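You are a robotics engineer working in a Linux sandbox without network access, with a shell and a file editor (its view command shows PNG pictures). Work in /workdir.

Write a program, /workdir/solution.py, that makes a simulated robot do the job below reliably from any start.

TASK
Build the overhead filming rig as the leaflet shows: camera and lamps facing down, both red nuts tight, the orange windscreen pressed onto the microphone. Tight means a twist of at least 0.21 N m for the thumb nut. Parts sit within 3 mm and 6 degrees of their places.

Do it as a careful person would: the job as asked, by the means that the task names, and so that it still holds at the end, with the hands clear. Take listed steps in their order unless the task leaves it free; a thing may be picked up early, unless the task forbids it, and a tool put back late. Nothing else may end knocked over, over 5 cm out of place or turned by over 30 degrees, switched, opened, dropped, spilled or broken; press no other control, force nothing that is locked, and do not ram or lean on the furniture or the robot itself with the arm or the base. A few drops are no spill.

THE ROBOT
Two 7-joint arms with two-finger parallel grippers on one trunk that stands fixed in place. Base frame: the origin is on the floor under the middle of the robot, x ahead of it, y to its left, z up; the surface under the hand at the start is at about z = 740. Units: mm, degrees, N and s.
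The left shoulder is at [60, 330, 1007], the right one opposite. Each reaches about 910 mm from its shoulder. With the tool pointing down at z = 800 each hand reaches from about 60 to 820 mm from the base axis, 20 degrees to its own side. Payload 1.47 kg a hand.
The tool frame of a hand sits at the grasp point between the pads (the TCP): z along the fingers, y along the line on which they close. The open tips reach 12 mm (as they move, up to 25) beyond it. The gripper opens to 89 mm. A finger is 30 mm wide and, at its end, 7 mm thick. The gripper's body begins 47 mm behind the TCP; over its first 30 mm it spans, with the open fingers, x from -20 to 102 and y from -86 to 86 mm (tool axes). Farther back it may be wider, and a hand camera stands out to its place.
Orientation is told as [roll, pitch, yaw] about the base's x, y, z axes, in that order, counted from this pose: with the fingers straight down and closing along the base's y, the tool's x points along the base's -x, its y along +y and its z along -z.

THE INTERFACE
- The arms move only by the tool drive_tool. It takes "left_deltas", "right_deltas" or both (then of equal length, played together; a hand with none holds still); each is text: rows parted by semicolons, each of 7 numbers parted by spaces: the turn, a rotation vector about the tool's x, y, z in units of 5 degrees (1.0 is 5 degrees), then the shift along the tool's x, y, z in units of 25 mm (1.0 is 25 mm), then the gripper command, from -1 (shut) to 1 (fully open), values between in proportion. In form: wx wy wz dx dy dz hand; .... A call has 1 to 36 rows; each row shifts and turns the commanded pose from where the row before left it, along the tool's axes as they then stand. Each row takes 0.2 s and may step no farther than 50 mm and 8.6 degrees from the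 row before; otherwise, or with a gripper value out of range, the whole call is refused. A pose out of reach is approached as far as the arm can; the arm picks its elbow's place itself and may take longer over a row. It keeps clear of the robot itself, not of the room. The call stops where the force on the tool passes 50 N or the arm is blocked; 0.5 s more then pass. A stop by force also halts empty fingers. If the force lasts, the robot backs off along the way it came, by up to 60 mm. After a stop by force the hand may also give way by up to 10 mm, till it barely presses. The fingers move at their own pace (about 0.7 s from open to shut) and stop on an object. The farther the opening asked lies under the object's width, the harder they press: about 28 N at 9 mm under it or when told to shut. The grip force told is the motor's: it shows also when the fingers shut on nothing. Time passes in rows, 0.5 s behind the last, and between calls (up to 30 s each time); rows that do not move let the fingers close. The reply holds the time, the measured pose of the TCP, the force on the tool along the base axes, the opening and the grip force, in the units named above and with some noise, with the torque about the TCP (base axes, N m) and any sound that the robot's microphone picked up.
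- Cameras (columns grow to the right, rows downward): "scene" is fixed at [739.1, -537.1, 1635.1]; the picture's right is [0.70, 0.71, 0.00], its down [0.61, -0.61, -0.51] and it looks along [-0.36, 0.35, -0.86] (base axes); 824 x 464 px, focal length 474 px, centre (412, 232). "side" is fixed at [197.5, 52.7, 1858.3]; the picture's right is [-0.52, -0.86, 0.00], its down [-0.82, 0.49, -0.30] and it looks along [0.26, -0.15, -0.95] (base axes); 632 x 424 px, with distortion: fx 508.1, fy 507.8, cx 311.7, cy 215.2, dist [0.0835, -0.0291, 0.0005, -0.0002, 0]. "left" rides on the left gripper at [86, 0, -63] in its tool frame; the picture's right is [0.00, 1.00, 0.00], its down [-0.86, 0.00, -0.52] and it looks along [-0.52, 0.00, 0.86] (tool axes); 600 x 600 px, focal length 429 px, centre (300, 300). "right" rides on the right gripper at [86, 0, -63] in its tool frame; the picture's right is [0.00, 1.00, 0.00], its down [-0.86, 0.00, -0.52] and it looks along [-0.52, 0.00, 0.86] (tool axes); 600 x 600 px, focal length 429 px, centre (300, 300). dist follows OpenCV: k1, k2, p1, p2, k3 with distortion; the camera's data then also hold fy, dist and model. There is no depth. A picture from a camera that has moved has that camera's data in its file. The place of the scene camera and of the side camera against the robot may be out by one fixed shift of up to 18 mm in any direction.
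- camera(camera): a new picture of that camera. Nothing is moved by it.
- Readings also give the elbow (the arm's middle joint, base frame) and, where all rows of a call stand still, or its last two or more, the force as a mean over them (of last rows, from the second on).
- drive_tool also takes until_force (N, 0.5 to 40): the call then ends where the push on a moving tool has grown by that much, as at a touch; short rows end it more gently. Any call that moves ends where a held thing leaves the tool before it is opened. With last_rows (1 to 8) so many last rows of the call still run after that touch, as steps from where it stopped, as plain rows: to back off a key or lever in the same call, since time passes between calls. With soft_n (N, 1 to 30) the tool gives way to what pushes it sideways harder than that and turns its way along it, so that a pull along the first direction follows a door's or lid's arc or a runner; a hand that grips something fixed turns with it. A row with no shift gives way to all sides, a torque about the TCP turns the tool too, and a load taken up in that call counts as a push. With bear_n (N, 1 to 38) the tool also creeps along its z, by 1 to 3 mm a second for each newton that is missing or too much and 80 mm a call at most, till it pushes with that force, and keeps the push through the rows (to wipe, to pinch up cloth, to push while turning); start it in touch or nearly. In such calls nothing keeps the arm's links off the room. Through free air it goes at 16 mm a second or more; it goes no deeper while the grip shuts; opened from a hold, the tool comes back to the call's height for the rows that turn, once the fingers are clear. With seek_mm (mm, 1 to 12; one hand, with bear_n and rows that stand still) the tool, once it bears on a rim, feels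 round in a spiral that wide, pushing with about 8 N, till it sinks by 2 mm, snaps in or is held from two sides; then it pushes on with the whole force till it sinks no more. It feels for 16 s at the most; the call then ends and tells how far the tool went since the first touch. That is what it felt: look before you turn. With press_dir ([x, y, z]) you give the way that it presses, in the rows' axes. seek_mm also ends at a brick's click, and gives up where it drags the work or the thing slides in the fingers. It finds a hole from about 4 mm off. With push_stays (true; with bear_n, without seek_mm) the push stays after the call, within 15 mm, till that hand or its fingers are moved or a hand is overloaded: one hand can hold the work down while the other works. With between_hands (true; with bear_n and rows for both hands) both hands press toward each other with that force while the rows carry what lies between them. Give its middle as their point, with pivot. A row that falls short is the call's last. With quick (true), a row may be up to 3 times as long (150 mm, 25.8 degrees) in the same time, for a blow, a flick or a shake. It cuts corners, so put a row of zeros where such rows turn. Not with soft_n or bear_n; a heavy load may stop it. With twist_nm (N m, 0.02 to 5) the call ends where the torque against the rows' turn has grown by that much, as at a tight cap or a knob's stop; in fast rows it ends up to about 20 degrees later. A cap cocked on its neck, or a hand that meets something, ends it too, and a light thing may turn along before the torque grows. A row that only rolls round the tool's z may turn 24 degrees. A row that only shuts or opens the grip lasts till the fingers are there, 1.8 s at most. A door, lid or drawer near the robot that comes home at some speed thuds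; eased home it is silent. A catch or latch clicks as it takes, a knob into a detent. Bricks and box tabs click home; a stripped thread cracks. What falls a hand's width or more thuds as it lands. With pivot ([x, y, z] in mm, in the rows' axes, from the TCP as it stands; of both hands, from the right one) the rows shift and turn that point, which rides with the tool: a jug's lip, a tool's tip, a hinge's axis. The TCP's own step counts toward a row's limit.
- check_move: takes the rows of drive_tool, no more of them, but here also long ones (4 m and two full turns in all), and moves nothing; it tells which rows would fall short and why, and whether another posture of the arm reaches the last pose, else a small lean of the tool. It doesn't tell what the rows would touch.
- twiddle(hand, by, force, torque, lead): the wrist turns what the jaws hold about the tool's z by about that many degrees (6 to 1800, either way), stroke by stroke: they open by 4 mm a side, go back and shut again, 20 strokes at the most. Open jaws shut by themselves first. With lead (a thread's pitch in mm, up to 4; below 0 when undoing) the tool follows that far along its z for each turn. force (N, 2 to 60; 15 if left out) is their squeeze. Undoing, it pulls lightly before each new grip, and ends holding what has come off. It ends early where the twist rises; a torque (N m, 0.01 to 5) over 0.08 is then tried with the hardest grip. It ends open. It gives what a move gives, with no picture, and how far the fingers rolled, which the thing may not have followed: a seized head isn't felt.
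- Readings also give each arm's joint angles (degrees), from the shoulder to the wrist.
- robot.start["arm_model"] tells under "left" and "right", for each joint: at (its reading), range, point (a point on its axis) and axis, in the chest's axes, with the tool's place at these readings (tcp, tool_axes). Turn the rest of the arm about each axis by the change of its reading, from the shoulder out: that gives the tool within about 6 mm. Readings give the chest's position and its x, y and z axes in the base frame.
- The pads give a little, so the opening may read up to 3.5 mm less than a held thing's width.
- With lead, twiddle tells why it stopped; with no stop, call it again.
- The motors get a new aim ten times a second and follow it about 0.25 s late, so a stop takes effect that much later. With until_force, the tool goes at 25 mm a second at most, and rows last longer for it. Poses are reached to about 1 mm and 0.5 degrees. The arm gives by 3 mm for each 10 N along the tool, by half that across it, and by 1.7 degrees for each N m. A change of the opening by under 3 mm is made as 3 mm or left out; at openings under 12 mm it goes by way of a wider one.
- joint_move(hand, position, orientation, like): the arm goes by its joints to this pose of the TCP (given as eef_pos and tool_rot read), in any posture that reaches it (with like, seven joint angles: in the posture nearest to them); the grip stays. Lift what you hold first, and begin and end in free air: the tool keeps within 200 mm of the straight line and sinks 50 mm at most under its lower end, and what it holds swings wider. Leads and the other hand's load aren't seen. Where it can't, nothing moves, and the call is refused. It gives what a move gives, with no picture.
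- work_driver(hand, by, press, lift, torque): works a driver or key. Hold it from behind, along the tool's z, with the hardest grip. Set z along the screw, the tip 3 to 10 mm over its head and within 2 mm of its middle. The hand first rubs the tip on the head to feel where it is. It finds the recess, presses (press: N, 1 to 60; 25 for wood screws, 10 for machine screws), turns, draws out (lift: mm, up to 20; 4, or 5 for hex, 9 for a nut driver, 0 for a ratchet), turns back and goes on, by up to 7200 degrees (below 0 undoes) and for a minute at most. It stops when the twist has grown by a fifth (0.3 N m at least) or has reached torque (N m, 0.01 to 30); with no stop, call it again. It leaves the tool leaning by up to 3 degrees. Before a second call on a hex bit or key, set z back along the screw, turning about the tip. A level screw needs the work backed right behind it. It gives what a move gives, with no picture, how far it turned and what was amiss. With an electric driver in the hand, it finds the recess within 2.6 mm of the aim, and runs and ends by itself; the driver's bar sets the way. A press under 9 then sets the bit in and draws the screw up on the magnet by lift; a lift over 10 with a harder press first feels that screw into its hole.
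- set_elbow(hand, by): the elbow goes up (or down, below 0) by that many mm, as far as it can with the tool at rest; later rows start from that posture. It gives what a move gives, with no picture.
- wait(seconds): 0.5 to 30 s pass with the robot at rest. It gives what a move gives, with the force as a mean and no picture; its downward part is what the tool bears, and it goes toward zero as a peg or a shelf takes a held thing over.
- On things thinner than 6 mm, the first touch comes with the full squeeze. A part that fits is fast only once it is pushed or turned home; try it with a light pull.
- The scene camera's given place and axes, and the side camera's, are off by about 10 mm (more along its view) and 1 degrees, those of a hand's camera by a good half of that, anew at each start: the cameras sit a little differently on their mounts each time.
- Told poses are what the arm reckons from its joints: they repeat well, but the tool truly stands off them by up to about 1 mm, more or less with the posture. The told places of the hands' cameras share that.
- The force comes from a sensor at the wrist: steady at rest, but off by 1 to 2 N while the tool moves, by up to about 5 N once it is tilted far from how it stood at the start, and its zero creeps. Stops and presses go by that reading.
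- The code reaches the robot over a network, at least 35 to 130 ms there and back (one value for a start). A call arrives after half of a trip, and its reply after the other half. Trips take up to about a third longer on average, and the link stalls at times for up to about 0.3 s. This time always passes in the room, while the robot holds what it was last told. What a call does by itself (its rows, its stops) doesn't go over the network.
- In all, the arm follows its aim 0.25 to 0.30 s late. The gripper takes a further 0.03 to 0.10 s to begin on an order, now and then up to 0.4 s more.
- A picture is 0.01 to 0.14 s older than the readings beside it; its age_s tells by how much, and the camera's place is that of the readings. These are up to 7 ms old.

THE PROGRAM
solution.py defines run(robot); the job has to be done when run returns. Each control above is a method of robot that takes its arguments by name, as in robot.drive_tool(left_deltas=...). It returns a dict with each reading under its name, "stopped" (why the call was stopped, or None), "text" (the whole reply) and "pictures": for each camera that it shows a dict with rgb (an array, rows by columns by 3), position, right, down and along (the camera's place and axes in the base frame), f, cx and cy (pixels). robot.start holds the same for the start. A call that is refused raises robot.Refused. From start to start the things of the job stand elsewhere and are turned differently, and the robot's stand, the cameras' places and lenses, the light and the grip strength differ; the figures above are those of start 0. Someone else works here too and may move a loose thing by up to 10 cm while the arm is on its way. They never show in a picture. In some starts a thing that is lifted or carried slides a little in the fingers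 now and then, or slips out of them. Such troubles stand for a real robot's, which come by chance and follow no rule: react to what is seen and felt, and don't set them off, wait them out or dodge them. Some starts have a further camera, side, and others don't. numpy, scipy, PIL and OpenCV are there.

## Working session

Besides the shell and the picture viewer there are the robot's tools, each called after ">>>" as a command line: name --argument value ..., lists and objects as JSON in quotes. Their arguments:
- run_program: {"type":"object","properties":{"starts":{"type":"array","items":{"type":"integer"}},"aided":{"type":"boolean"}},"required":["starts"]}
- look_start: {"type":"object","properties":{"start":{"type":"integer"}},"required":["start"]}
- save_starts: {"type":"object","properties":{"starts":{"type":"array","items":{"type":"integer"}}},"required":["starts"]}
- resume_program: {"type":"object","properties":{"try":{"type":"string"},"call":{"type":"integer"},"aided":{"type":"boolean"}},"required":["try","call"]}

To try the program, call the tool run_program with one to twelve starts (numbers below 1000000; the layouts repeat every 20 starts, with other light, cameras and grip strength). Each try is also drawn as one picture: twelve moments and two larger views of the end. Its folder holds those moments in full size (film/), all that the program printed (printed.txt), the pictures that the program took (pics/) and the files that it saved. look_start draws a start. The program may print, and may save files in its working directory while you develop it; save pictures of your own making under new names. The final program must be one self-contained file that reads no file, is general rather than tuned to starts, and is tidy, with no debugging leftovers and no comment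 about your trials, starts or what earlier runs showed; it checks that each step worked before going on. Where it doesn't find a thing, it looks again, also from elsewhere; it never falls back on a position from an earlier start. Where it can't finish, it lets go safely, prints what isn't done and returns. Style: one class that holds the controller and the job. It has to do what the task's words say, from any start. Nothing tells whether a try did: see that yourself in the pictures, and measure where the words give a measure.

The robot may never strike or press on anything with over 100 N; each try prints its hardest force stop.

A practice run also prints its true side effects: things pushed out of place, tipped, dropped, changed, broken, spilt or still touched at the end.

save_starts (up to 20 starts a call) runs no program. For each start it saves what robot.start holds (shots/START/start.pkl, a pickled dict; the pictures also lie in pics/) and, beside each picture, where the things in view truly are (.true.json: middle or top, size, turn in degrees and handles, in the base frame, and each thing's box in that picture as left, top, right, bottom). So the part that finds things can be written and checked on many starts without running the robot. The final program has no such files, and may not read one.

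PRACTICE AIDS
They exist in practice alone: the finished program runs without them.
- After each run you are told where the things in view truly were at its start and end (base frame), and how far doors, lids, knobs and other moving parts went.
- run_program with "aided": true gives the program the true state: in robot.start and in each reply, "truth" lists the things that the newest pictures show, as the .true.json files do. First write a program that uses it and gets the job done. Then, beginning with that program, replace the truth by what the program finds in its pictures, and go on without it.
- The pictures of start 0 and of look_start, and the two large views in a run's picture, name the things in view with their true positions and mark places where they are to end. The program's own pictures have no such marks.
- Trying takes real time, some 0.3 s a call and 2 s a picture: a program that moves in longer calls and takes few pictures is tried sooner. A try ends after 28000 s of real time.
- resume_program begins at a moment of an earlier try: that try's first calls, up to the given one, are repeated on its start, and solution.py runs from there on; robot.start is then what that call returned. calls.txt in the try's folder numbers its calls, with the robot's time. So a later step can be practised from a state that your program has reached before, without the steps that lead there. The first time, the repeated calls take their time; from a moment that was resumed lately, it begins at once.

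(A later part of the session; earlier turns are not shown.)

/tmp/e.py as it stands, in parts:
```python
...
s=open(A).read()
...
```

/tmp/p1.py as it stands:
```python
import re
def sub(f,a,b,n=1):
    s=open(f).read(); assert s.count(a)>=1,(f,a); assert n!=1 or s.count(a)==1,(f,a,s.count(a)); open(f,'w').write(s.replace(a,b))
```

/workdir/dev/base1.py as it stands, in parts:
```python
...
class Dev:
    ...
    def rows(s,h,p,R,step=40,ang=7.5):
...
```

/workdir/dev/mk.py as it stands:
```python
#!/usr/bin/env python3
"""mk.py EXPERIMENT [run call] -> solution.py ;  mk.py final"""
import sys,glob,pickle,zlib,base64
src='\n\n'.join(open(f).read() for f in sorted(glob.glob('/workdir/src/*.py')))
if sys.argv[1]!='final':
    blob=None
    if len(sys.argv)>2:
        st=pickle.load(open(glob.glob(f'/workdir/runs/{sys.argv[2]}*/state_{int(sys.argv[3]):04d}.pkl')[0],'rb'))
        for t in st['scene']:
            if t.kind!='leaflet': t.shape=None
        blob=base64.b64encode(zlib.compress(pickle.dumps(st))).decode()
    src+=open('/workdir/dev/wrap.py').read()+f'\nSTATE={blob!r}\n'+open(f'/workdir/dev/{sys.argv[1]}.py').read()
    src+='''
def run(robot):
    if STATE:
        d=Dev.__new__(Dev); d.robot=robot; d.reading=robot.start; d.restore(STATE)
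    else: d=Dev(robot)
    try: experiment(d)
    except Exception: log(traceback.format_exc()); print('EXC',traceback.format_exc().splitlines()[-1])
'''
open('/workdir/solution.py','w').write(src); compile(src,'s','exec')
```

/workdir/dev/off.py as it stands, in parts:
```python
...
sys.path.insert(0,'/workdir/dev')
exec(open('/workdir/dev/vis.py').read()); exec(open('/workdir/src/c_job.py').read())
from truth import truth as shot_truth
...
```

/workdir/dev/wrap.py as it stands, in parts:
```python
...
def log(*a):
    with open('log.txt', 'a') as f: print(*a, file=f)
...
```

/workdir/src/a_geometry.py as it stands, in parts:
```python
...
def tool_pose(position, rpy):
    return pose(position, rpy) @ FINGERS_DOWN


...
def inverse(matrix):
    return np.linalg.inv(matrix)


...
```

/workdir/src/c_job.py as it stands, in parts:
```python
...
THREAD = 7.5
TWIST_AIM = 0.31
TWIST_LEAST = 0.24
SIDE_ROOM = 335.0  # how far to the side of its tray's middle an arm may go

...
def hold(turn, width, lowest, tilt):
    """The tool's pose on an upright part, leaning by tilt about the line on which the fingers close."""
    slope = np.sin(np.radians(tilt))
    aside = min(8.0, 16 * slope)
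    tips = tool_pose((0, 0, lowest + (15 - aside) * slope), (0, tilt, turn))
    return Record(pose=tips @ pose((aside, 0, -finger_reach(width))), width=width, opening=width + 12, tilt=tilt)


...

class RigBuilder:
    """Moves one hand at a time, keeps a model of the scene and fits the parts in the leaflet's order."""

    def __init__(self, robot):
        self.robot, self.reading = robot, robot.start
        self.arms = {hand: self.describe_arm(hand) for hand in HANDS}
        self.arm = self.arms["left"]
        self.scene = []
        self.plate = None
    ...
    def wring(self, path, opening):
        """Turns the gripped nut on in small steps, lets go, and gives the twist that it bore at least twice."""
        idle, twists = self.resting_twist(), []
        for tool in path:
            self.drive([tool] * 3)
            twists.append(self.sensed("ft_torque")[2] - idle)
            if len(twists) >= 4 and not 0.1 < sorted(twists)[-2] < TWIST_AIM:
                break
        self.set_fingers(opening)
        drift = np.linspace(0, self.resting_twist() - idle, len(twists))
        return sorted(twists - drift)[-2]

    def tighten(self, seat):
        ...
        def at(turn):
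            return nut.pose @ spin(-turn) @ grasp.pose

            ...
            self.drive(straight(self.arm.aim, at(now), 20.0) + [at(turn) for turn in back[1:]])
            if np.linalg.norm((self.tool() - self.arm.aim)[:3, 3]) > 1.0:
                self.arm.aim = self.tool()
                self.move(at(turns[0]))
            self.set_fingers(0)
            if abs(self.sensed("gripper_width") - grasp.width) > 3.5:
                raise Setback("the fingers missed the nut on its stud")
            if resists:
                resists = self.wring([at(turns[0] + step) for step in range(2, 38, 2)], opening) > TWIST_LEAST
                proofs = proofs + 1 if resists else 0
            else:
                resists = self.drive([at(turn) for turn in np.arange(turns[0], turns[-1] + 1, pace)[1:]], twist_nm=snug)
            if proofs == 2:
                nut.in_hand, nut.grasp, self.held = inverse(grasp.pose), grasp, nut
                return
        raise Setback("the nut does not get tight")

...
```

```bash
cd /workdir; cp bak/final_2200.py solution.py; for r in 038_start250006 038_start201; do echo $r; dev/ls $r 140 | grep -E 'WRING|PLAN nut|SEAT nut|SETBACK|checkpoint.*(bridge|nut)'; done; dev/lg 038_start201 | grep twist_nm | sed -E 's/ J\[[^]]*\]//; s/ p\[[^]]*\]//' | cut -c1-260 | head -30
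```

```text
038_start250006
== checkpoint 207 bridge
PLAN nut ('right', 'w', 28, 'tilt', 0) 2.1s
WRING 0.31 in 8
WRING 0.37 in 10
SEAT nut 0.9 [0.45, 0.47, 0.47, 0.47] vs truth [-0.2 -0.1  0.4] tilt 1/0
== checkpoint 309 nut
PLAN nut ('left', 'w', 28, 'tilt', 0) 0.9s
WRING 0.07 in 4
WRING 0.36 in 7
WRING 0.34 in 9
SEAT nut 0.7 [0.61, 0.61, 0.63, 0.64] vs truth [-0.2  0.4  0.5] tilt 0/0
== checkpoint 427 nut
038_start201
== checkpoint 208 bridge
PLAN nut ('left', 'w', 28, 'tilt', 0) 0.8s
WRING 0.05 in 4
WRING 0.32 in 12
WRING 0.30 in 18
SEAT nut -0.3 [0.66, 0.66, 0.66, 0.64] vs truth [-0.1 -0.9 -0.1] tilt 0/0
== checkpoint 334 nut
PLAN nut ('left', 'w', 28, 'tilt', 0) 0.7s
WRING 0.32 in 7
WRING 0.11 in 4
WRING 0.32 in 7
WRING 0.33 in 8
SEAT nut 0.6 [0.65, 0.66, 0.68, 0.68] vs truth [ 0.2 -0.   0.8] tilt 0/0
== checkpoint 463 nut
  #232 t353.3 l drive30 {'twist_nm': 0.15} [0.5, -0.8, 8.2] e[ 0.3  0.  -0.4] F[-0.1, 0.0, -2.7] T[0.03, -0.03, 0.02] w28.1
  #236 t362.8 l drive12 {'twist_nm': 0.15} [0.0, 0.1, 24.5] e[-0.2  0.2  0.1] F[-1.4, 1.1, 0.3] T[0.1, 0.14, 0.0] w28.1
  #241 t372.7 l drive12 {'twist_nm': 0.15} [0.4, -0.2, 24.4] e[-0.7 -0.3 -1.3] F[0.2, 0.1, 0.2] T[0.03, -0.03, 0.02] w28.3
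  #246 t382.7 l drive12 {'twist_nm': 0.15} [0.2, -0.1, 24.3] e[-0.4 -0.7  0.9] F[0.1, -0.3, 0.1] T[0.08, 0.01, -0.01] w28.1
  #250 t393.2 l drive12 {'twist_nm': 0.15} [0.0, 0.0, 24.1] e[ 0.1  0.1 -0.5] F[-0.2, -0.1, 0.1] T[0.0, 0.0, 0.0] w28.1
  #254 t403.2 l drive12 {'twist_nm': 0.15} [0.1, 0.0, 24.5] e[-0.6 -0.3 -0.3] F[0.0, 0.1, -0.2] T[0.0, 0.01, -0.01] w28.3
  #258 t412.3 l drive12 {'twist_nm': 0.15} [0.0, 0.0, 24.3] e[-0.4  0.2 -1.5] F[0.2, -0.1, 0.2] T[0.01, -0.01, 0.01] w27.6
  #262 t420.4 l drive12 {'twist_nm': 0.15} [0.1, -0.1, 113.5] e[-0.1  0.4  0. ] F[0.7, -0.3, 0.3] T[0.02, 0.03, -0.05] w28.1 stopped in row 10 (left hand): the torque grew by the amount asked; the commanded pose is now the measured one
  #280 t441.1 l drive12 {'twist_nm': 0.15} [0.1, 0.2, -56.0] e[0.2 0.4 0.4] F[2.3, -0.1, 0.0] T[-0.01, -0.04, -0.26] w28.1 stopped in row 2 (left hand): the torque grew by the amount asked; the commanded pose is now the measured one
  #359 t540.2 l drive29 {'twist_nm': 0.15} [0.2, 0.3, 2.5] e[ 0.5  0.8 -0.7] F[0.3, -1.2, -1.9] T[-0.03, -0.03, 0.01] w28.3
  #363 t548.7 l drive12 {'twist_nm': 0.15} [-0.1, -0.1, 17.7] e[-0.7  0.5 -1.6] F[0.3, -0.1, -0.1] T[-0.02, -0.05, 0.01] w28.3
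  #367 t557.0 l drive12 {'twist_nm': 0.15} [0.1, 0.0, 17.5] e[ 0.  -0.1 -1. ] F[0.1, -0.3, -0.5] T[0.04, -0.04, 0.01] w28.1
  #372 t566.1 l drive12 {'twist_nm': 0.15} [0.1, 0.1, 17.3] e[ 0.4 -0.5 -0.2] F[-0.4, 0.9, 0.1] T[0.16, 0.03, 0.02] w28.1
  #376 t574.9 l drive12 {'twist_nm': 0.15} [0.0, -0.1, 17.6] e[-0.6 -0.  -1.4] F[0.4, -0.4, -0.1] T[0.02, 0.01, 0.01] w28.3
  #380 t583.4 l drive12 {'twist_nm': 0.15} [0.0, 0.1, 17.4] e[ 0.1  0.1 -0.7] F[0.1, -1.7, -0.2] T[-0.16, -0.17, 0.01] w27.6
  #385 t592.6 l drive12 {'twist_nm': 0.15} [0.1, 0.1, 17.1] e[ 0.1  0.1 -0.8] F[0.1, -0.7, -0.2] T[-0.01, -0.05, 0.0] w28.3
  #389 t601.1 l drive12 {'twist_nm': 0.15} [0.0, 0.0, 95.5] e[-0.4 -0.3 -0.4] F[0.1, 0.1, -0.2] T[0.02, 0.0, -0.26] w28.1 stopped in row 11 (left hand): the torque grew by the amount asked; the commanded pose is now the measured one
  #424 t640.4 l drive12 {'twist_nm': 0.15} [0.1, -0.3, -55.5] e[-0.3  0.1  0.2] F[-1.3, -0.7, -0.2] T[0.07, -0.05, -0.26] w28.1 stopped in row 2 (left hand): the torque grew by the amount asked; the commanded pose is now the measured one
```

```bash
cd /workdir; python3 - <<'E'
for d,a,b in (('037_start250006',325,400),('037_start250006',545,612),('035_start201',232,300)):
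    L=[l.split() for l in open(f'/workdir/runs/{d}/calls.txt') if l[0].isdigit()]
    print(d,' '.join(f"{L[i][3][0]}{float(L[i][1])-float(L[i-1][1]):.1f}" for i in range(a,b)))
E
dev/lg 038_start250006 | awk '/checkpoint 309/{f=1} f' | sed -E 's/ J\[[^]]*\]//; s/ p\[[^]]*\]//; s/the torque grew.*/TWIST/' | cut -c1-170 | sed -n 22,78p
```

```text
037_start250006 w1.0 c0.1 d3.3 d1.2 d1.2 d1.5 d3.4 d1.0 d3.5 d1.0 d3.0 d0.9 d3.2 d1.0 d3.0 d1.1 d3.5 d1.0 d3.0 d1.0 d3.4 d1.0 d3.1 d1.0 d3.3 d1.2 d2.9 d1.0 d3.2 d1.0 d3.0 d0.9 d3.2 d1.0 d3.1 d1.1 d3.4 d0.9 d1.2 d1.0 d1.3 d1.0 w1.0 w1.1 w1.0 d1.2 d1.2 d1.2 d1.1 d1.0 w1.1 w1.0 w1.1 d0.8 d0.9 d1.0 d0.8 d1.0 d1.0 d1.0 w1.0 w1.1 w1.0 d1.2 d1.2 d1.2 d1.1 d1.0 w1.1 w1.0 w1.0 d0.8 d1.0 d1.4 d0.8
037_start250006 d1.0 d1.0 d1.0 w1.0 w1.1 w1.0 d1.2 d1.2 d1.2 d1.1 d1.0 w1.1 w1.0 w1.1 w1.5 d2.2 j4.4 w1.1 c0.0 d0.9 d1.8 d1.2 d1.1 d1.3 d1.2 d1.3 d1.0 d0.9 d2.6 d1.0 w1.0 w1.1 w1.0 d1.2 d1.2 d1.2 d1.2 d1.2 d1.2 d1.1 d1.2 d1.2 d1.2 d1.2 d1.1 d1.2 d1.2 d1.0 w1.0 w1.1 w1.0 d0.8 d1.2 d1.1 w1.1 w1.0 w1.1 d1.2 d1.1 d1.2 d1.2 d1.0 w1.0 w1.1 w1.0 d0.8 d1.4
035_start201 d1.0 d3.5 d0.8 d1.0 d3.2 d1.0 d3.4 d1.0 d3.0 d1.0 d3.4 d1.0 d4.2 d1.2 d3.9 d1.0 d3.8 d1.8 d3.4 d1.3 d3.0 d1.0 d3.5 d0.9 d1.2 d3.8 d1.8 d3.4 d0.8 d1.0 d4.1 d1.8 d3.5 d1.0 d0.8 d1.0 d1.2 d1.2 w1.0 w1.1 w1.1 d1.2 d1.2 d1.2 d1.2 d1.0 w1.1 w1.0 w1.1 d0.8 d1.0 d1.0 d0.9 d1.0 d1.0 d1.0 w1.1 w1.0 w1.1 d1.2 d1.2 d1.2 d1.3 d1.0 w1.0 w1.1 w1.1 d0.8
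hold nut 0.65 0.65 d[-0.  0.  0.] r[ 0.2 -0.3 -0. ] vs truth [ 0.2  1.2 -1.2] tilt 1/1
track plate True [0.88, 0.88] [543.3 -91.2 755.9] [-0.  -0.   0.6] moved [0.2 0.2 0.3] [ 0.  -0.  -0.1] vs truth [ 0.3 -0.2 -0.1] tilt 0/0
track bridge True [0.82, 0.82] [543.6 -66.3 915.4] [ 0.4 -0.1  0.5] moved [ 0.4 -0.1 -0.1] [-0.1 -0.2 -0.3] vs truth [-0.4  0.7  0. ] tilt 0/0
  #330 t494.4 l drive5 {'until_force': 10} [-0.4, -1.0, 105.5] e[-0.4  0.1 -0.5] F[-0.1, 0.3, -0.6] T[-0.03, 0.0, 0.0] w27.6
  #331 t495.6 l drive3 {'until_force': 10} [-0.3, -0.5, 105.5] e[0.7 0.5 0.5] F[-0.1, 0.2, -0.6] T[-0.02, -0.01, -0.01] w27.6
  #332 t496.7 l drive3 {'until_force': 10} [-0.8, -1.0, 105.5] e[-0.1 -0.8 -0.1] F[-0.1, 0.3, -0.6] T[-0.03, -0.02, 0.0] w27.6
  #333 t498.2 l drive9 {'until_force': 5, 'soft_n': 3} [-0.7, -0.8, 105.5] e[-0.6 -1.  19.4] F[-0.1, -0.2, 0.0] T[-0.07, 0.06, -0.01] w27.6 stopped in row 5 (left hand): 
SHORT nut -0.1
  #334 t502.0 l drive16 {'twist_nm': 0.15} [-0.7, -0.6, -22.5] e[ 0.5  0.7 -0.6] F[1.0, -0.2, -0.3] T[-0.02, 0.0, 0.0] w27.6
  #335 t503.0 l drive1  [-0.6, -0.6, -22.5] e[ 0.5  0.6 -0.7] F[-0.1, 0.0, -0.4] T[0.01, 0.0, -0.01] w38.0
  #336 t506.4 l drive14  [-0.1, -0.2, -78.4] e[0.  0.  0.5] F[0.0, 0.0, -0.5] T[0.03, 0.02, -0.01] w38.0
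  #337 t507.3 l drive1  [-0.1, -0.2, -78.4] e[-0.1  0.   0.8] F[-0.7, -0.1, 0.3] T[0.02, -0.03, 0.0] w27.9
  #338 t510.3 l drive12 {'twist_nm': 0.15} [-0.1, -0.1, -6.6] e[ 0.3  0.4 -0.4] F[2.3, -0.3, -0.5] T[0.03, -0.04, 0.01] w27.9
  #339 t511.3 l drive1  [-0.1, -0.1, -6.7] e[-0.9  0.6  0.9] F[-0.5, 0.1, -0.3] T[0.01, -0.05, 0.0] w38.0
  #340 t514.7 l drive14  [-0.3, 0.3, -78.1] e[ 1.   0.3 -0.3] F[0.0, 0.2, -0.8] T[-0.01, 0.02, -0.01] w38.4
  #341 t515.4 l drive1  [0.2, -0.2, -78.8] e[-0.3 -0.5 -0. ] F[-0.2, 0.1, -0.3] T[0.02, 0.0, -0.01] w38.4
  #342 t516.4 l drive1  [0.2, -0.2, -78.8] e[-0.2 -0.5 -0.1] F[-0.1, 0.0, -0.4] T[0.02, -0.01, 0.0] w27.9
  #343 t519.4 l drive12 {'twist_nm': 0.15} [0.2, -0.4, -7.0] e[ 0.  -0.5 -1. ] F[1.3, 0.8, -0.4] T[0.01, -0.01, 0.02] w27.9
  #344 t520.4 l drive1  [0.2, -0.4, -6.9] e[-1.  -1.3  0.3] F[-0.2, 0.0, -0.4] T[0.01, -0.01, -0.01] w38.0
  #345 t523.7 l drive14  [-0.2, -0.1, -78.1] e[ 0.5  0.6 -0.6] F[0.1, -0.1, -0.4] T[0.03, 0.03, 0.0] w38.0
  #346 t524.5 l drive1  [-0.2, -0.1, -78.8] e[-0.6  0.2  0.7] F[-0.2, -0.1, -0.7] T[0.03, -0.02, -0.01] w38.0
  #347 t525.5 l drive1  [-0.3, -0.2, -78.8] e[0.3 0.4 0.9] F[-0.9, 0.0, -0.2] T[-0.01, -0.01, 0.0] w28.3
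  #348 t528.7 l drive12 {'twist_nm': 0.15} [-0.1, 0.0, -6.9] e[ 0.3  0.5 -0.1] F[-0.2, 0.8, -0.4] T[0.14, -0.03, 0.0] w28.3
  #349 t529.7 l drive1  [0.0, 0.0, -7.0] e[0.1 0.  0.7] F[-0.3, 0.1, -0.3] T[0.01, -0.02, -0.01] w38.4
  #350 t533.3 l drive14  [0.2, -0.2, -78.3] e[-0.2 -0.4 -0.1] F[-0.2, 0.1, -0.5] T[0.0, -0.02, -0.01] w38.4
  #351 t534.3 l drive1  [0.2, -0.1, -78.3] e[-0.3 -0.4 -0.2] F[-0.3, 0.3, -0.3] T[0.01, -0.01, -0.01] w27.6
  #352 t538.0 l drive12 {'twist_nm': 0.15} [0.1, 0.1, -6.5] e[ 0.3  0.4 -1.3] F[2.1, 1.2, -2.3] T[0.21, 0.01, 0.0] w27.6
  #353 t539.8 l drive1  [0.1, 0.1, -6.5] e[-0.4  0.6 -0.5] F[-0.4, 0.3, -0.4] T[-0.03, -0.05, -0.01] w38.0
  #354 t543.0 l drive13  [0.1, -0.3, -78.2] e[-0.5 -0.9  0.4] F[-0.4, 0.0, -0.7] T[0.01, -0.04, -0.01] w38.0
  #355 t543.7 l drive1  [0.1, 0.2, -78.9] e[0.5 0.5 0.3] F[-0.2, 0.0, -0.5] T[0.01, -0.02, -0.01] w38.0
  #356 t544.7 l drive1  [0.1, 0.2, -78.9] e[0.4 0.5 0.3] F[-0.3, 0.0, -0.4] T[-0.01, 0.0, -0.01] w28.3
  #357 t547.7 l drive12 {'twist_nm': 0.15} [0.1, 0.2, -6.8] e[ 0.8  0.3 -0.8] F[-1.2, 0.7, -0.2] T[0.08, -0.04, 0.01] w28.3
  #358 t548.7 l drive1  [0.1, 0.2, -6.8] e[0.6 0.2 0.3] F[-0.4, 0.3, -0.4] T[-0.03, -0.04, -0.01] w38.4
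  #359 t552.0 l drive14  [0.1, -0.3, -78.5] e[-0.1 -0.2 -0.2] F[-0.3, 0.1, -0.1] T[0.0, -0.04, -0.02] w38.4
  #360 t553.0 l drive1  [0.1, -0.3, -78.6] e[-0.1 -0.2 -0.1] F[-0.3, 0.3, 0.0] T[-0.01, -0.06, 0.0] w27.9
  #361 t556.9 l drive12 {'twist_nm': 0.15} [-0.1, 0.0, -6.6] e[ 0.5  0.7 -0.6] F[0.6, -0.3, -1.3] T[-0.02, -0.02, -0.01] w27.9
  #362 t558.6 l drive1  [0.0, 0.0, -6.6] e[ 0.5  0.7 -0.7] F[-0.3, 0.0, -0.2] T[0.02, -0.03, -0.01] w38.0
  #363 t562.0 l drive14  [0.2, -0.1, -78.2] e[ 0.5 -0.1  0.1] F[-0.3, 0.0, -0.1] T[0.02, -0.03, -0.01] w38.0
  #364 t563.0 l drive1  [0.3, -0.1, -78.3] e[-0.7 -0.1  0.3] F[1.0, 0.0, -0.1] T[0.04, -0.05, 0.0] w27.9
  #365 t566.2 l drive12 {'twist_nm': 0.15} [0.1, 0.0, -6.5] e[ 0.  -0.1 -0.8] F[0.5, 1.4, -0.2] T[0.21, -0.01, 0.0] w27.9
  #366 t567.1 l drive1  [0.1, 0.0, -6.5] e[-0.3 -0.8 -0.2] F[-0.2, 0.0, -0.4] T[0.02, -0.02, -0.01] w38.0
  #367 t570.3 l drive13  [0.1, 0.0, -78.6] e[0.  0.6 0.8] F[-0.4, -0.1, -0.3] T[0.03, -0.04, -0.01] w38.0
  #368 t571.3 l drive1  [0.2, -0.1, -78.5] e[-0.1  0.4  0.7] F[-0.6, -0.2, 0.0] T[0.04, -0.07, 0.01] w28.3
  #369 t572.3 l drive12 {'twist_nm': 0.15} [0.1, 0.0, -100.0] e[-0.2  0.9  0.6] F[0.7, 0.2, -0.4] T[0.02, -0.08, -0.06] w27.9 stopped in row 3 (left hand): TWIST
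  #370 t573.3 l drive1  [0.1, 0.0, -100.0] e[-0.5 -0.5  0.1] F[-0.5, 0.0, -0.5] T[0.03, -0.05, -0.02] w38.0
  #371 t574.3 l drive2  [0.2, 0.0, -78.3] e[-0.1  0.  -0.5] F[-0.3, -0.1, -0.3] T[0.04, -0.04, -0.01] w38.0
  #372 t575.2 l drive1  [0.1, 0.0, -78.3] e[-0.1  0.2 -0.5] F[-0.7, 0.1, -0.1] T[0.02, 0.01, 0.02] w27.9
  #376 t579.6 l drive3  [0.1, 0.0, -80.4] e[-0.2  0.3 -0.5] F[-0.7, 0.3, -0.3] T[-0.02, -0.04, 0.04] w27.9
  #377 t580.8 l drive3  [0.1, 0.0, -82.5] e[-0.2  0.3 -0.5] F[-0.6, 0.0, -0.2] T[0.02, -0.02, 0.06] w27.9
  #378 t581.9 l drive3  [0.1, 0.0, -84.5] e[-0.2  0.3 -0.5] F[-0.9, -0.1, -0.3] T[0.02, -0.07, 0.07] w27.9
  #379 t583.1 l drive3  [0.1, 0.0, -86.3] e[-0.3  0.3 -0.5] F[-0.6, -0.1, -0.3] T[0.02, -0.04, 0.08] w27.9
  #380 t584.1 l drive1  [0.1, 0.0, -86.8] e[-0.2  0.3 -0.4] F[-0.4, 0.1, -0.2] T[0.01, -0.05, -0.01] w38.4
WRING 0.07 in 4
  #384 t588.0 l drive1  [0.1, 0.0, -86.8] e[ 0.   0.  -0.1] F[-0.4, 0.1, -0.2] T[0.0, -0.04, -0.01] w38.4
  #385 t589.0 l drive2  [0.2, -0.1, -78.2] e[ 0.4 -0.8  0.5] F[-0.7, -0.2, -0.3] T[0.05, -0.08, -0.01] w38.4
  #386 t590.0 l drive1  [0.1, 0.0, -78.3] e[ 0.  -0.8  0.7] F[-2.7, -0.1, 0.3] T[0.04, -0.04, -0.01] w27.6
  #387 t590.8 l drive12 {'twist_nm': 0.15} [0.0, 0.0, -82.8] e[-0.2 -0.5  0.6] F[-1.5, 0.4, -0.2] T[0.0, -0.03, -0.2] w27.6 stopped in row 2 (left hand): TWIST
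```

```bash
cd /workdir; python3 - <<'E'
exec(open('/tmp/p1.py').read())
f='src/c_job.py'
sub(f,'''TWIST_AIM = 0.31
TWIST_LEAST = 0.24
''','''TWIST_FELT = 0.06  # N m at which a nut begins to bear
TWIST_LEAST = 0.24
TWIST_AIM = 0.31
''')
sub(f,'''            if len(twists) >= 4 and not 0.1 < sorted(twists)[-2] < TWIST_AIM:
                break
''','''            if len(twists) >= 4 and sorted(twists)[-2] > TWIST_AIM:
                break
            if len(twists) >= 10 and max(twists) < TWIST_FELT:
                break
''')
sub(f,'''                resists = self.wring([at(turns[0] + step) for step in range(2, 38, 2)], opening) > TWIST_LEAST
                proofs = proofs + 1 if resists else 0
''','''                twist = self.wring([at(turns[0] + step) for step in range(2, 38, 2)], opening)
                resists, proofs = twist > TWIST_FELT, proofs + 1 if twist > TWIST_LEAST else 0
''')
E
python3 dev/mk.py e10
```

```text
(no output)
```

>>> run_program --starts '[250006,201,206,730015,203,210,7018,216]' --aided true

```text
start 250006: the program ran to its end; ended at 635 s after 410 calls; force stops 0; side effects: none; picture: runs/039_start250006/film.png
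truly, at the start (base frame, mm): filming plate middle [543.0, -91.0, 764.0], turned 1.0 degrees; camera bridge middle [628.0, 309.0, 763.0], turned -30.0 degrees; square post middle [667.0, 167.0, 833.0], turned -94.0 degrees; lamp diffuser middle [542.0, -275.0, 756.0], turned -89.0 degrees; puck lamp middle [646.0, -273.0, 764.0], turned -89.0 degrees; square post middle [663.0, 103.0, 833.0], turned -94.0 degrees; lamp diffuser middle [543.0, -350.0, 756.0], turned -89.0 degrees; puck lamp middle [648.0, -348.0, 764.0], turned -89.0 degrees; video camera middle [442.0, -296.0, 765.0], turned -89.0 degrees; camera battery middle [444.0, -411.0, 759.0], turned -89.0 degrees; sound recorder middle [597.0, -424.0, 770.0], turned 1.0 degrees; microphone middle [573.0, 108.0, 784.0], turned -94.0 degrees; thumb nut middle [442.0, 186.0, 752.0], turned -94.0 degrees; thumb nut middle [438.0, 118.0, 752.0], turned -94.0 degrees; microphone windscreen middle [527.0, 176.0, 761.0], turned -94.0 degrees; camera tray middle [548.0, -350.0, 748.0], turned -89.0 degrees
truly, at the end (base frame, mm): filming plate middle [543.0, -91.0, 764.0], turned 1.0 degrees; camera bridge middle [543.0, -66.0, 924.0], turned -179.0 degrees; square post middle [418.0, -68.0, 845.0], turned -91.0 degrees; lamp diffuser middle [542.0, -275.0, 756.0], turned -89.0 degrees; puck lamp middle [646.0, -273.0, 764.0], turned -89.0 degrees; square post middle [668.0, -65.0, 845.0], turned -90.0 degrees; lamp diffuser middle [543.0, -350.0, 756.0], turned -89.0 degrees; puck lamp middle [648.0, -348.0, 764.0], turned -89.0 degrees; video camera middle [442.0, -296.0, 765.0], turned -89.0 degrees; camera battery middle [444.0, -411.0, 759.0], turned -89.0 degrees; sound recorder middle [449.0, -163.0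, 782.0], turned 1.0 degrees; microphone middle [644.0, -160.0, 796.0], turned -179.0 degrees; thumb nut middle [418.0, -68.0, 932.0], turned -97.0 degrees; thumb nut middle [667.0, -65.0, 932.0], turned -51.0 degrees; microphone windscreen middle [644.0, -160.0, 837.0], turned -47.0 degrees; frame tray middle [558.0, 194.0, 754.0], turned -94.0 degrees

start 201: the program ran to its end; ended at 711 s after 459 calls; force stops 0; side effects: none; picture: runs/039_start201/film.png
truly, at the start (base frame, mm): filming plate middle [535.0, 109.0, 764.0], turned -6.0 degrees; camera bridge middle [489.0, 567.0, 761.0], turned -40.0 degrees; square post middle [648.0, 418.0, 833.0], turned -89.0 degrees; lamp diffuser middle [544.0, -87.0, 756.0], turned -88.0 degrees; puck lamp middle [649.0, -84.0, 764.0], turned -88.0 degrees; square post middle [649.0, 353.0, 833.0], turned -89.0 degrees; lamp diffuser middle [546.0, -162.0, 756.0], turned -88.0 degrees; puck lamp middle [651.0, -159.0, 764.0], turned -88.0 degrees; video camera middle [445.0, -110.0, 765.0], turned -88.0 degrees; camera battery middle [448.0, -225.0, 759.0], turned -88.0 degrees; sound recorder middle [601.0, -236.0, 770.0], turned 2.0 degrees; microphone middle [559.0, 351.0, 784.0], turned -89.0 degrees; thumb nut middle [423.0, 418.0, 752.0], turned -89.0 degrees; thumb nut middle [424.0, 350.0, 752.0], turned -89.0 degrees; microphone windscreen middle [508.0, 415.0, 761.0], turned -89.0 degrees; camera tray middle [551.0, -162.0, 748.0], turned -88.0 degrees
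truly, at the end (base frame, mm): filming plate middle [535.0, 109.0, 764.0], turned -6.0 degrees; camera bridge middle [538.0, 135.0, 925.0], turned 174.0 degrees; square post middle [414.0, 148.0, 845.0], turned 173.0 degrees; lamp diffuser middle [544.0, -87.0, 756.0], turned -88.0 degrees; puck lamp middle [649.0, -84.0, 764.0], turned -88.0 degrees; square post middle [661.0, 121.0, 845.0], turned 173.0 degrees; lamp diffuser middle [546.0, -162.0, 756.0], turned -88.0 degrees; puck lamp middle [651.0, -159.0, 764.0], turned -88.0 degrees; video camera middle [445.0, -110.0, 765.0], turned -88.0 degrees; camera battery middle [448.0, -225.0, 759.0], turned -88.0 degrees; sound recorder middle [433.0, 50.0, 782.0], turned -6.0 degrees; microphone middle [627.0, 29.0, 796.0], turned -141.0 degrees; thumb nut middle [414.0, 149.0, 932.0], turned 58.0 degrees; thumb nut middle [661.0, 122.0, 932.0], turned 126.0 degrees; microphone windscreen middle [627.0, 29.0, 836.0], turned 69.0 degrees; frame tray middle [537.0, 435.0, 754.0], turned -89.0 degrees

start 206: the program ran to its end; ended at 671 s after 417 calls; force stops 0; side effects: none; picture: runs/039_start206/film.png
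truly, at the start (base frame, mm): filming plate middle [543.0, -91.0, 764.0], turned 1.0 degrees; camera bridge middle [628.0, 309.0, 763.0], turned -30.0 degrees; square post middle [667.0, 167.0, 833.0], turned -94.0 degrees; lamp diffuser middle [542.0, -275.0, 756.0], turned -89.0 degrees; puck lamp middle [646.0, -273.0, 764.0], turned -89.0 degrees; square post middle [663.0, 103.0, 833.0], turned -94.0 degrees; lamp diffuser middle [543.0, -350.0, 756.0], turned -89.0 degrees; puck lamp middle [648.0, -348.0, 764.0], turned -89.0 degrees; video camera middle [442.0, -296.0, 765.0], turned -89.0 degrees; camera battery middle [444.0, -411.0, 759.0], turned -89.0 degrees; sound recorder middle [597.0, -424.0, 770.0], turned 1.0 degrees; microphone middle [573.0, 108.0, 784.0], turned -94.0 degrees; thumb nut middle [442.0, 186.0, 752.0], turned -94.0 degrees; thumb nut middle [438.0, 118.0, 752.0], turned -94.0 degrees; microphone windscreen middle [527.0, 176.0, 761.0], turned -94.0 degrees; frame tray middle [558.0, 194.0, 754.0], turned -94.0 degrees
truly, at the end (base frame, mm): filming plate middle [543.0, -91.0, 764.0], turned 1.0 degrees; camera bridge middle [543.0, -67.0, 924.0], turned -180.0 degrees; square post middle [418.0, -68.0, 845.0], turned -90.0 degrees; lamp diffuser middle [542.0, -275.0, 756.0], turned -89.0 degrees; puck lamp middle [646.0, -273.0, 764.0], turned -89.0 degrees; square post middle [668.0, -65.0, 845.0], turned -90.0 degrees; lamp diffuser middle [543.0, -350.0, 756.0], turned -89.0 degrees; puck lamp middle [648.0, -348.0, 764.0], turned -89.0 degrees; video camera middle [442.0, -296.0, 765.0], turned -89.0 degrees; camera battery middle [444.0, -411.0, 759.0], turned -89.0 degrees; sound recorder middle [449.0, -162.0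, 782.0], turned 1.0 degrees; microphone middle [644.0, -160.0, 796.0], turned -164.0 degrees; thumb nut middle [418.0, -68.0, 932.0], turned 175.0 degrees; thumb nut middle [668.0, -65.0, 932.0], turned 130.0 degrees; microphone windscreen middle [644.0, -160.0, 836.0], turned -93.0 degrees; frame tray middle [558.0, 194.0, 754.0], turned -94.0 degrees

start 730015: the program ran to its end; ended at 734 s after 479 calls; force stops 0; side effects: none; picture: runs/039_start730015/film.png
truly, at the start (base frame, mm): filming plate middle [550.0, 72.0, 764.0], turned 6.0 degrees; camera bridge middle [542.0, 455.0, 764.0], turned 10.0 degrees; square post middle [652.0, 335.0, 833.0], turned -97.0 degrees; lamp diffuser middle [541.0, -126.0, 756.0], turned -86.0 degrees; puck lamp middle [646.0, -119.0, 764.0], turned -86.0 degrees; square post middle [643.0, 271.0, 833.0], turned -97.0 degrees; lamp diffuser middle [546.0, -201.0, 756.0], turned -86.0 degrees; puck lamp middle [651.0, -194.0, 764.0], turned -86.0 degrees; video camera middle [443.0, -153.0, 765.0], turned -86.0 degrees; camera battery middle [451.0, -268.0, 759.0], turned -86.0 degrees; sound recorder middle [604.0, -272.0, 770.0], turned 4.0 degrees; microphone middle [554.0, 283.0, 784.0], turned -97.0 degrees; thumb nut middle [429.0, 370.0, 752.0], turned -97.0 degrees; thumb nut middle [420.0, 302.0, 752.0], turned -97.0 degrees; microphone windscreen middle [513.0, 354.0, 761.0], turned -97.0 degrees; camera tray middle [551.0, -201.0, 748.0], turned -86.0 degrees
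truly, at the end (base frame, mm): filming plate middle [550.0, 72.0, 764.0], turned 6.0 degrees; camera bridge middle [547.0, 98.0, 925.0], turned -173.0 degrees; square post middle [423.0, 84.0, 845.0], turned 95.0 degrees; lamp diffuser middle [541.0, -126.0, 756.0], turned -86.0 degrees; puck lamp middle [646.0, -119.0, 764.0], turned -86.0 degrees; square post middle [671.0, 111.0, 845.0], turned -85.0 degrees; lamp diffuser middle [546.0, -201.0, 756.0], turned -86.0 degrees; puck lamp middle [651.0, -194.0, 764.0], turned -86.0 degrees; video camera middle [443.0, -153.0, 765.0], turned -86.0 degrees; camera battery middle [451.0, -268.0, 759.0], turned -86.0 degrees; sound recorder middle [464.0, -8.0, 782.0], turned 6.0 degrees; microphone middle [657.0, 14.0, 796.0], turned -116.0 degrees; thumb nut middle [423.0, 84.0, 932.0], turned -6.0 degrees; thumb nut middle [671.0, 112.0, 932.0], turned -130.0 degrees; microphone windscreen middle [657.0, 14.0, 837.0], turned -66.0 degrees; camera tray middle [551.0, -201.0, 748.0], turned -86.0 degrees
Trying again, as the nut is no longer where it was.

start 203: the program ran to its end; ended at 942 s after 531 calls; force stops 0; side effects: none; picture: runs/039_start203/film.png
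truly, at the start (base frame, mm): filming plate middle [633.0, 75.0, 764.0], turned -178.0 degrees; camera bridge middle [496.0, 448.0, 764.0], turned -10.0 degrees; square post middle [542.0, 342.0, 833.0], turned -91.0 degrees; lamp diffuser middle [451.0, -206.0, 756.0], turned -90.0 degrees; puck lamp middle [556.0, -206.0, 764.0], turned -90.0 degrees; square post middle [541.0, 277.0, 833.0], turned -91.0 degrees; lamp diffuser middle [451.0, -281.0, 756.0], turned -90.0 degrees; puck lamp middle [556.0, -281.0, 764.0], turned -90.0 degrees; video camera middle [351.0, -227.0, 765.0], turned -90.0 degrees; camera battery middle [351.0, -342.0, 759.0], turned -90.0 degrees; sound recorder middle [504.0, -356.0, 770.0], turned 0.0 degrees; microphone middle [451.0, 278.0, 784.0], turned -91.0 degrees; thumb nut middle [317.0, 350.0, 752.0], turned -91.0 degrees; thumb nut middle [316.0, 282.0, 752.0], turned -91.0 degrees; microphone windscreen middle [402.0, 344.0, 761.0], turned -91.0 degrees; filming rig leaflet middle [780.0, -287.0, 873.0], turned -99.0 degrees
truly, at the end (base frame, mm): filming plate middle [633.0, 75.0, 764.0], turned -178.0 degrees; camera bridge middle [635.0, 50.0, 924.0], turned -177.0 degrees; square post middle [509.0, 45.0, 845.0], turned -89.0 degrees; lamp diffuser middle [451.0, -206.0, 756.0], turned -90.0 degrees; puck lamp middle [556.0, -206.0, 764.0], turned -90.0 degrees; square post middle [759.0, 55.0, 845.0], turned 1.0 degrees; lamp diffuser middle [451.0, -281.0, 756.0], turned -90.0 degrees; puck lamp middle [556.0, -281.0, 764.0], turned -90.0 degrees; video camera middle [351.0, -227.0, 765.0], turned -90.0 degrees; camera battery middle [351.0, -342.0, 759.0], turned -90.0 degrees; sound recorder middle [725.0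, 148.0, 782.0], turned 3.0 degrees; microphone middle [531.0, 141.0, 796.0], turned 3.0 degrees; thumb nut middle [509.0, 45.0, 932.0], turned 146.0 degrees; thumb nut middle [759.0, 55.0, 932.0], turned -17.0 degrees; microphone windscreen middle [531.0, 141.0, 836.0], turned 17.0 degrees; frame tray middle [433.0, 363.0, 754.0], turned -91.0 degrees

start 210: the program ran to its end; ended at 878 s after 550 calls; force stops 0; side effects: none; picture: runs/039_start210/film.png
truly, at the start (base frame, mm): filming plate middle [624.0, 115.0, 764.0], turned -179.0 degrees; camera bridge middle [586.0, 502.0, 764.0], turned -9.0 degrees; square post middle [599.0, 378.0, 833.0], turned -92.0 degrees; lamp diffuser middle [487.0, -187.0, 756.0], turned -87.0 degrees; puck lamp middle [592.0, -182.0, 764.0], turned -87.0 degrees; square post middle [597.0, 313.0, 833.0], turned -92.0 degrees; lamp diffuser middle [491.0, -262.0, 756.0], turned -87.0 degrees; puck lamp middle [596.0, -257.0, 764.0], turned -87.0 degrees; video camera middle [388.0, -211.0, 765.0], turned -87.0 degrees; camera battery middle [393.0, -326.0, 759.0], turned -87.0 degrees; sound recorder middle [547.0, -334.0, 770.0], turned 3.0 degrees; microphone middle [507.0, 317.0, 784.0], turned -92.0 degrees; thumb nut middle [375.0, 392.0, 752.0], turned -92.0 degrees; thumb nut middle [372.0, 324.0, 752.0], turned -92.0 degrees; microphone windscreen middle [459.0, 384.0, 761.0], turned -92.0 degrees; frame tray middle [490.0, 402.0, 754.0], turned -92.0 degrees
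truly, at the end (base frame, mm): filming plate middle [624.0, 115.0, 764.0], turned -179.0 degrees; camera bridge middle [625.0, 90.0, 925.0], turned -179.0 degrees; square post middle [500.0, 88.0, 845.0], turned 90.0 degrees; lamp diffuser middle [487.0, -187.0, 756.0], turned -87.0 degrees; puck lamp middle [592.0, -182.0, 764.0], turned -87.0 degrees; square post middle [749.0, 93.0, 845.0], turned -90.0 degrees; lamp diffuser middle [491.0, -262.0, 756.0], turned -87.0 degrees; puck lamp middle [596.0, -257.0, 764.0], turned -87.0 degrees; video camera middle [388.0, -211.0, 765.0], turned -87.0 degrees; camera battery middle [393.0, -326.0, 759.0], turned -87.0 degrees; sound recorder middle [717.0, 187.0, 782.0], turned 1.0 degrees; microphone middle [522.0, 183.0, 796.0], turned -30.0 degrees; thumb nut middle [500.0, 88.0, 932.0], turned -49.0 degrees; thumb nut middle [749.0, 93.0, 932.0], turned 166.0 degrees; microphone windscreen middle [522.0, 183.0, 836.0], turned -61.0 degrees; frame tray middle [490.0, 402.0, 754.0], turned -92.0 degrees

start 7018: the program ran to its end; ended at 754 s after 469 calls; force stops 0; side effects: none; picture: runs/039_start7018/film.png
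truly, at the start (base frame, mm): filming plate middle [652.0, 74.0, 764.0], turned 7.0 degrees; camera bridge middle [575.0, 453.0, 763.0], turned 178.0 degrees; square post middle [727.0, 320.0, 833.0], turned -90.0 degrees; lamp diffuser middle [594.0, -254.0, 756.0], turned -88.0 degrees; puck lamp middle [698.0, -250.0, 764.0], turned -88.0 degrees; square post middle [727.0, 255.0, 833.0], turned -90.0 degrees; lamp diffuser middle [596.0, -329.0, 756.0], turned -88.0 degrees; puck lamp middle [701.0, -325.0, 764.0], turned -88.0 degrees; video camera middle [494.0, -277.0, 765.0], turned -88.0 degrees; camera battery middle [498.0, -392.0, 759.0], turned -88.0 degrees; sound recorder middle [651.0, -402.0, 770.0], turned 2.0 degrees; microphone middle [637.0, 256.0, 784.0], turned -90.0 degrees; thumb nut middle [502.0, 327.0, 752.0], turned -90.0 degrees; thumb nut middle [502.0, 259.0, 752.0], turned -90.0 degrees; microphone windscreen middle [587.0, 321.0, 761.0], turned -90.0 degrees; camera tray middle [601.0, -328.0, 748.0], turned -88.0 degrees
truly, at the end (base frame, mm): filming plate middle [652.0, 74.0, 764.0], turned 7.0 degrees; camera bridge middle [649.0, 100.0, 924.0], turned 7.0 degrees; square post middle [525.0, 84.0, 845.0], turned -84.0 degrees; lamp diffuser middle [594.0, -254.0, 756.0], turned -88.0 degrees; puck lamp middle [698.0, -250.0, 764.0], turned -88.0 degrees; square post middle [773.0, 114.0, 845.0], turned -84.0 degrees; lamp diffuser middle [596.0, -329.0, 756.0], turned -88.0 degrees; puck lamp middle [701.0, -325.0, 764.0], turned -88.0 degrees; video camera middle [494.0, -277.0, 765.0], turned -88.0 degrees; camera battery middle [498.0, -392.0, 759.0], turned -88.0 degrees; sound recorder middle [566.0, -7.0, 782.0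], turned 7.0 degrees; microphone middle [760.0, 17.0, 796.0], turned -158.0 degrees; thumb nut middle [525.0, 84.0, 932.0], turned 137.0 degrees; thumb nut middle [773.0, 115.0, 932.0], turned -57.0 degrees; microphone windscreen middle [760.0, 17.0, 837.0], turned -51.0 degrees; frame tray middle [617.0, 341.0, 754.0], turned -90.0 degrees

start 216: the program ran to its end; ended at 798 s after 464 calls; force stops 0; side effects: none; picture: runs/039_start216/film.png
truly, at the start (base frame, mm): filming plate middle [512.0, 66.0, 764.0], turned -86.0 degrees; camera bridge middle [508.0, 504.0, 763.0], turned 179.0 degrees; square post middle [560.0, 378.0, 833.0], turned -82.0 degrees; lamp diffuser middle [453.0, -168.0, 756.0], turned -90.0 degrees; puck lamp middle [558.0, -168.0, 764.0], turned -90.0 degrees; square post middle [569.0, 314.0, 833.0], turned -82.0 degrees; lamp diffuser middle [453.0, -243.0, 756.0], turned -90.0 degrees; puck lamp middle [558.0, -243.0, 764.0], turned -90.0 degrees; video camera middle [353.0, -188.0, 765.0], turned -90.0 degrees; camera battery middle [353.0, -303.0, 759.0], turned -90.0 degrees; sound recorder middle [506.0, -318.0, 770.0], turned 0.0 degrees; microphone middle [480.0, 301.0, 784.0], turned -82.0 degrees; thumb nut middle [336.0, 351.0, 752.0], turned -82.0 degrees; thumb nut middle [346.0, 284.0, 752.0], turned -82.0 degrees; microphone windscreen middle [421.0, 358.0, 761.0], turned -82.0 degrees; camera tray middle [458.0, -243.0, 748.0], turned -90.0 degrees
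truly, at the end (base frame, mm): filming plate middle [512.0, 66.0, 764.0], turned -86.0 degrees; camera bridge middle [537.0, 68.0, 924.0], turned 94.0 degrees; square post middle [528.0, 193.0, 845.0], turned -87.0 degrees; lamp diffuser middle [453.0, -168.0, 756.0], turned -90.0 degrees; puck lamp middle [558.0, -168.0, 764.0], turned -90.0 degrees; square post middle [545.0, -56.0, 845.0], turned -87.0 degrees; lamp diffuser middle [453.0, -243.0, 756.0], turned -90.0 degrees; puck lamp middle [558.0, -243.0, 764.0], turned -90.0 degrees; video camera middle [353.0, -188.0, 765.0], turned -90.0 degrees; camera battery middle [353.0, -303.0, 759.0], turned -90.0 degrees; sound recorder middle [435.0, 157.0, 782.0], turned 94.0 degrees; microphone middle [449.0, -38.0, 796.0], turned -70.0 degrees; thumb nut middle [528.0, 192.0, 932.0], turned -167.0 degrees; thumb nut middle [545.0, -56.0, 932.0], turned 144.0 degrees; microphone windscreen middle [449.0, -38.0, 836.0], turned 75.0 degrees; frame tray middle [448.0, 382.0, 754.0], turned -82.0 degrees
```

```bash
cd /workdir; for r in runs/039*; do echo "$(basename $r): $(grep -E '^WRING|^SEAT nut' $r/log.txt | awk '/WRING/{printf "%s/%s ",$2,$4} /SEAT/{printf "| "}')"; done; python3 dev/mk.py final; diff bak/final_2200.py solution.py; awk 'length>120' solution.py | wc -l; mkdir -p bak/src_2300; cp src/*.py bak/src_2300/
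```

```text
039_start201: 0.39/12 0.40/13 | 0.20/18 0.29/18 0.28/18 | 
039_start203: 0.25/18 0.25/18 | 0.33/15 0.31/18 | 
039_start206: 0.36/15 0.37/17 | 0.33/4 0.33/5 | 
039_start210: 0.09/18 0.09/18 0.05/10 0.29/18 0.38/7 | 0.30/18 0.31/18 | 
039_start216: 0.32/13 0.34/15 | 0.22/18 0.30/18 0.32/9 | 
039_start250006: 0.31/18 0.38/4 | 0.33/15 0.43/4 | 
039_start7018: 0.29/6 0.33/8 | 0.33/18 0.34/4 | 
039_start730015: 0.27/18 0.30/18 | 0.17/18 0.32/8 0.34/11 | 
860c860
< TWIST_AIM = 0.31
---
> TWIST_FELT = 0.06  # N m at which a nut begins to bear
861a862
> TWIST_AIM = 0.31
1538c1539,1541
<             if len(twists) >= 4 and not 0.1 < sorted(twists)[-2] < TWIST_AIM:
---
>             if len(twists) >= 4 and sorted(twists)[-2] > TWIST_AIM:
>                 break
>             if len(twists) >= 10 and max(twists) < TWIST_FELT:
1572,1573c1575,1576
<                 resists = self.wring([at(turns[0] + step) for step in range(2, 38, 2)], opening) > TWIST_LEAST
<                 proofs = proofs + 1 if resists else 0
---
>                 twist = self.wring([at(turns[0] + step) for step in range(2, 38, 2)], opening)
>                 resists, proofs = twist > TWIST_FELT, proofs + 1 if twist > TWIST_LEAST else 0
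0
```

```bash
cd /workdir; cat > dev/t30.py <<'E'
# twist of the slow turns about the stud's axis, from the logs
import re,glob,sys,numpy as np
num=lambda s: np.array([float(x) for x in s.replace(',',' ').split()])
for f in sorted(glob.glob(f'/workdir/runs/{sys.argv[1]}*/log.txt')):
    L=open(f).read().split('\n'); rows=[]; out=[]; tilt=None; centre=None
    for l in L:
        if l.startswith('PLAN nut'): tilt=l.split("'tilt', ")[1].split(')')[0]
        m=re.match(r'  #\d+ t\S+ \w (drive\d+) (\{.*\})? ?p\[(.*?)\] \[(.*?)\] e\[.*?\] F\[(.*?)\] T\[(.*?)\] w(\S+)',l)
        if m: rows.append((m[1],bool(m[2]),num(m[3]),num(m[4]),num(m[5]),num(m[6])))
        if l.startswith('WRING'):
            n=int(l.split()[3]); out.append((tilt,float(l.split()[1]),rows[-n-1:-1],rows[-1]))
        if l.startswith('SEAT nut'):
            for t,val,R,after in out[-2:]:
                if t!='0' or len(sys.argv)>2:
                    from scipy.spatial.transform import Rotation as Ro
                    exec(open('/workdir/src/a_geometry.py').read()); exec(open('/workdir/src/c_job.py').read().split('class RigBuilder')[0])
                    g=hold(0,28,2,float(t)).pose; tw=[]; raw=[]
                    for r in R:
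                        tool=tool_pose(r[2],r[3]); arm=(tool[:3,3]-(tool@inverse(g))[:3,3])/1000
                        tw.append(r[5][2]-after[5][2]+np.cross(arm,r[4]-after[4])[2]); raw.append(r[5][2]-after[5][2])
                    print(f.split('/')[-2],'tilt',t,'told',val,'offset mm',round(1000*np.hypot(*arm[:2]),1),'raw',np.round(raw[-6:],2),'axis',np.round(tw[-6:],2),'F',np.round(R[-1][4]-after[4],1))
            out=[]
E
python3 dev/t30.py 039; python3 dev/t30.py 033
```

```text
039_start203 tilt 30 told 0.25 offset mm 5.3 raw [0.15 0.16 0.14 0.15 0.12 0.11] axis [0.15 0.16 0.14 0.15 0.12 0.11] F [-2.4 -0.6  0.1]
039_start203 tilt 30 told 0.25 offset mm 5.5 raw [0.19 0.14 0.17 0.17 0.13 0.1 ] axis [0.19 0.13 0.17 0.17 0.13 0.1 ] F [-2.5  0.6  0.1]
039_start203 tilt 8 told 0.33 offset mm 1.1 raw [0.22 0.24 0.3  0.31 0.38 0.33] axis [0.22 0.24 0.3  0.31 0.38 0.33] F [ 1.8 -1.3  0.1]
039_start203 tilt 8 told 0.31 offset mm 1.2 raw [0.08 0.25 0.31 0.33 0.31 0.25] axis [0.08 0.25 0.31 0.33 0.31 0.25] F [-0.8 -0.8  0.3]
039_start210 tilt 23 told 0.29 offset mm 3.9 raw [0.27 0.25 0.21 0.23 0.15 0.15] axis [0.27 0.25 0.2  0.23 0.14 0.15] F [-1.4  0.9  2.2]
039_start210 tilt 23 told 0.38 offset mm 3.7 raw [0.18 0.18 0.17 0.25 0.38 0.4 ] axis [0.17 0.17 0.16 0.24 0.37 0.39] F [-3.2  1.   4.1]
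039_start216 tilt 8 told 0.3 offset mm 1.2 raw [0.22 0.2  0.17 0.14 0.12 0.13] axis [0.22 0.2  0.17 0.14 0.12 0.13] F [ 0.2 -1.1 -0.1]
039_start216 tilt 8 told 0.32 offset mm 1.2 raw [0.11 0.17 0.23 0.29 0.35 0.33] axis [0.11 0.17 0.23 0.29 0.35 0.33] F [0.  0.6 0.2]
039_start7018 tilt 23 told 0.29 offset mm 3.9 raw [0.15 0.12 0.14 0.23 0.29 0.35] axis [0.15 0.12 0.14 0.23 0.29 0.35] F [-1.  -0.7 -0.1]
039_start7018 tilt 23 told 0.33 offset mm 3.9 raw [0.15 0.13 0.23 0.27 0.34 0.39] axis [0.15 0.13 0.23 0.27 0.34 0.39] F [ 0.6 -0.4  0. ]Traceback (most recent call last):
  File "/workdir/dev/t30.py", line 7, in <module>
    if l.startswith('PLAN nut'): tilt=l.split("'tilt', ")[1].split(')')[0]
                                      ~~~~~~~~~~~~~~~~~~~^^^
IndexError: list index out of range
```

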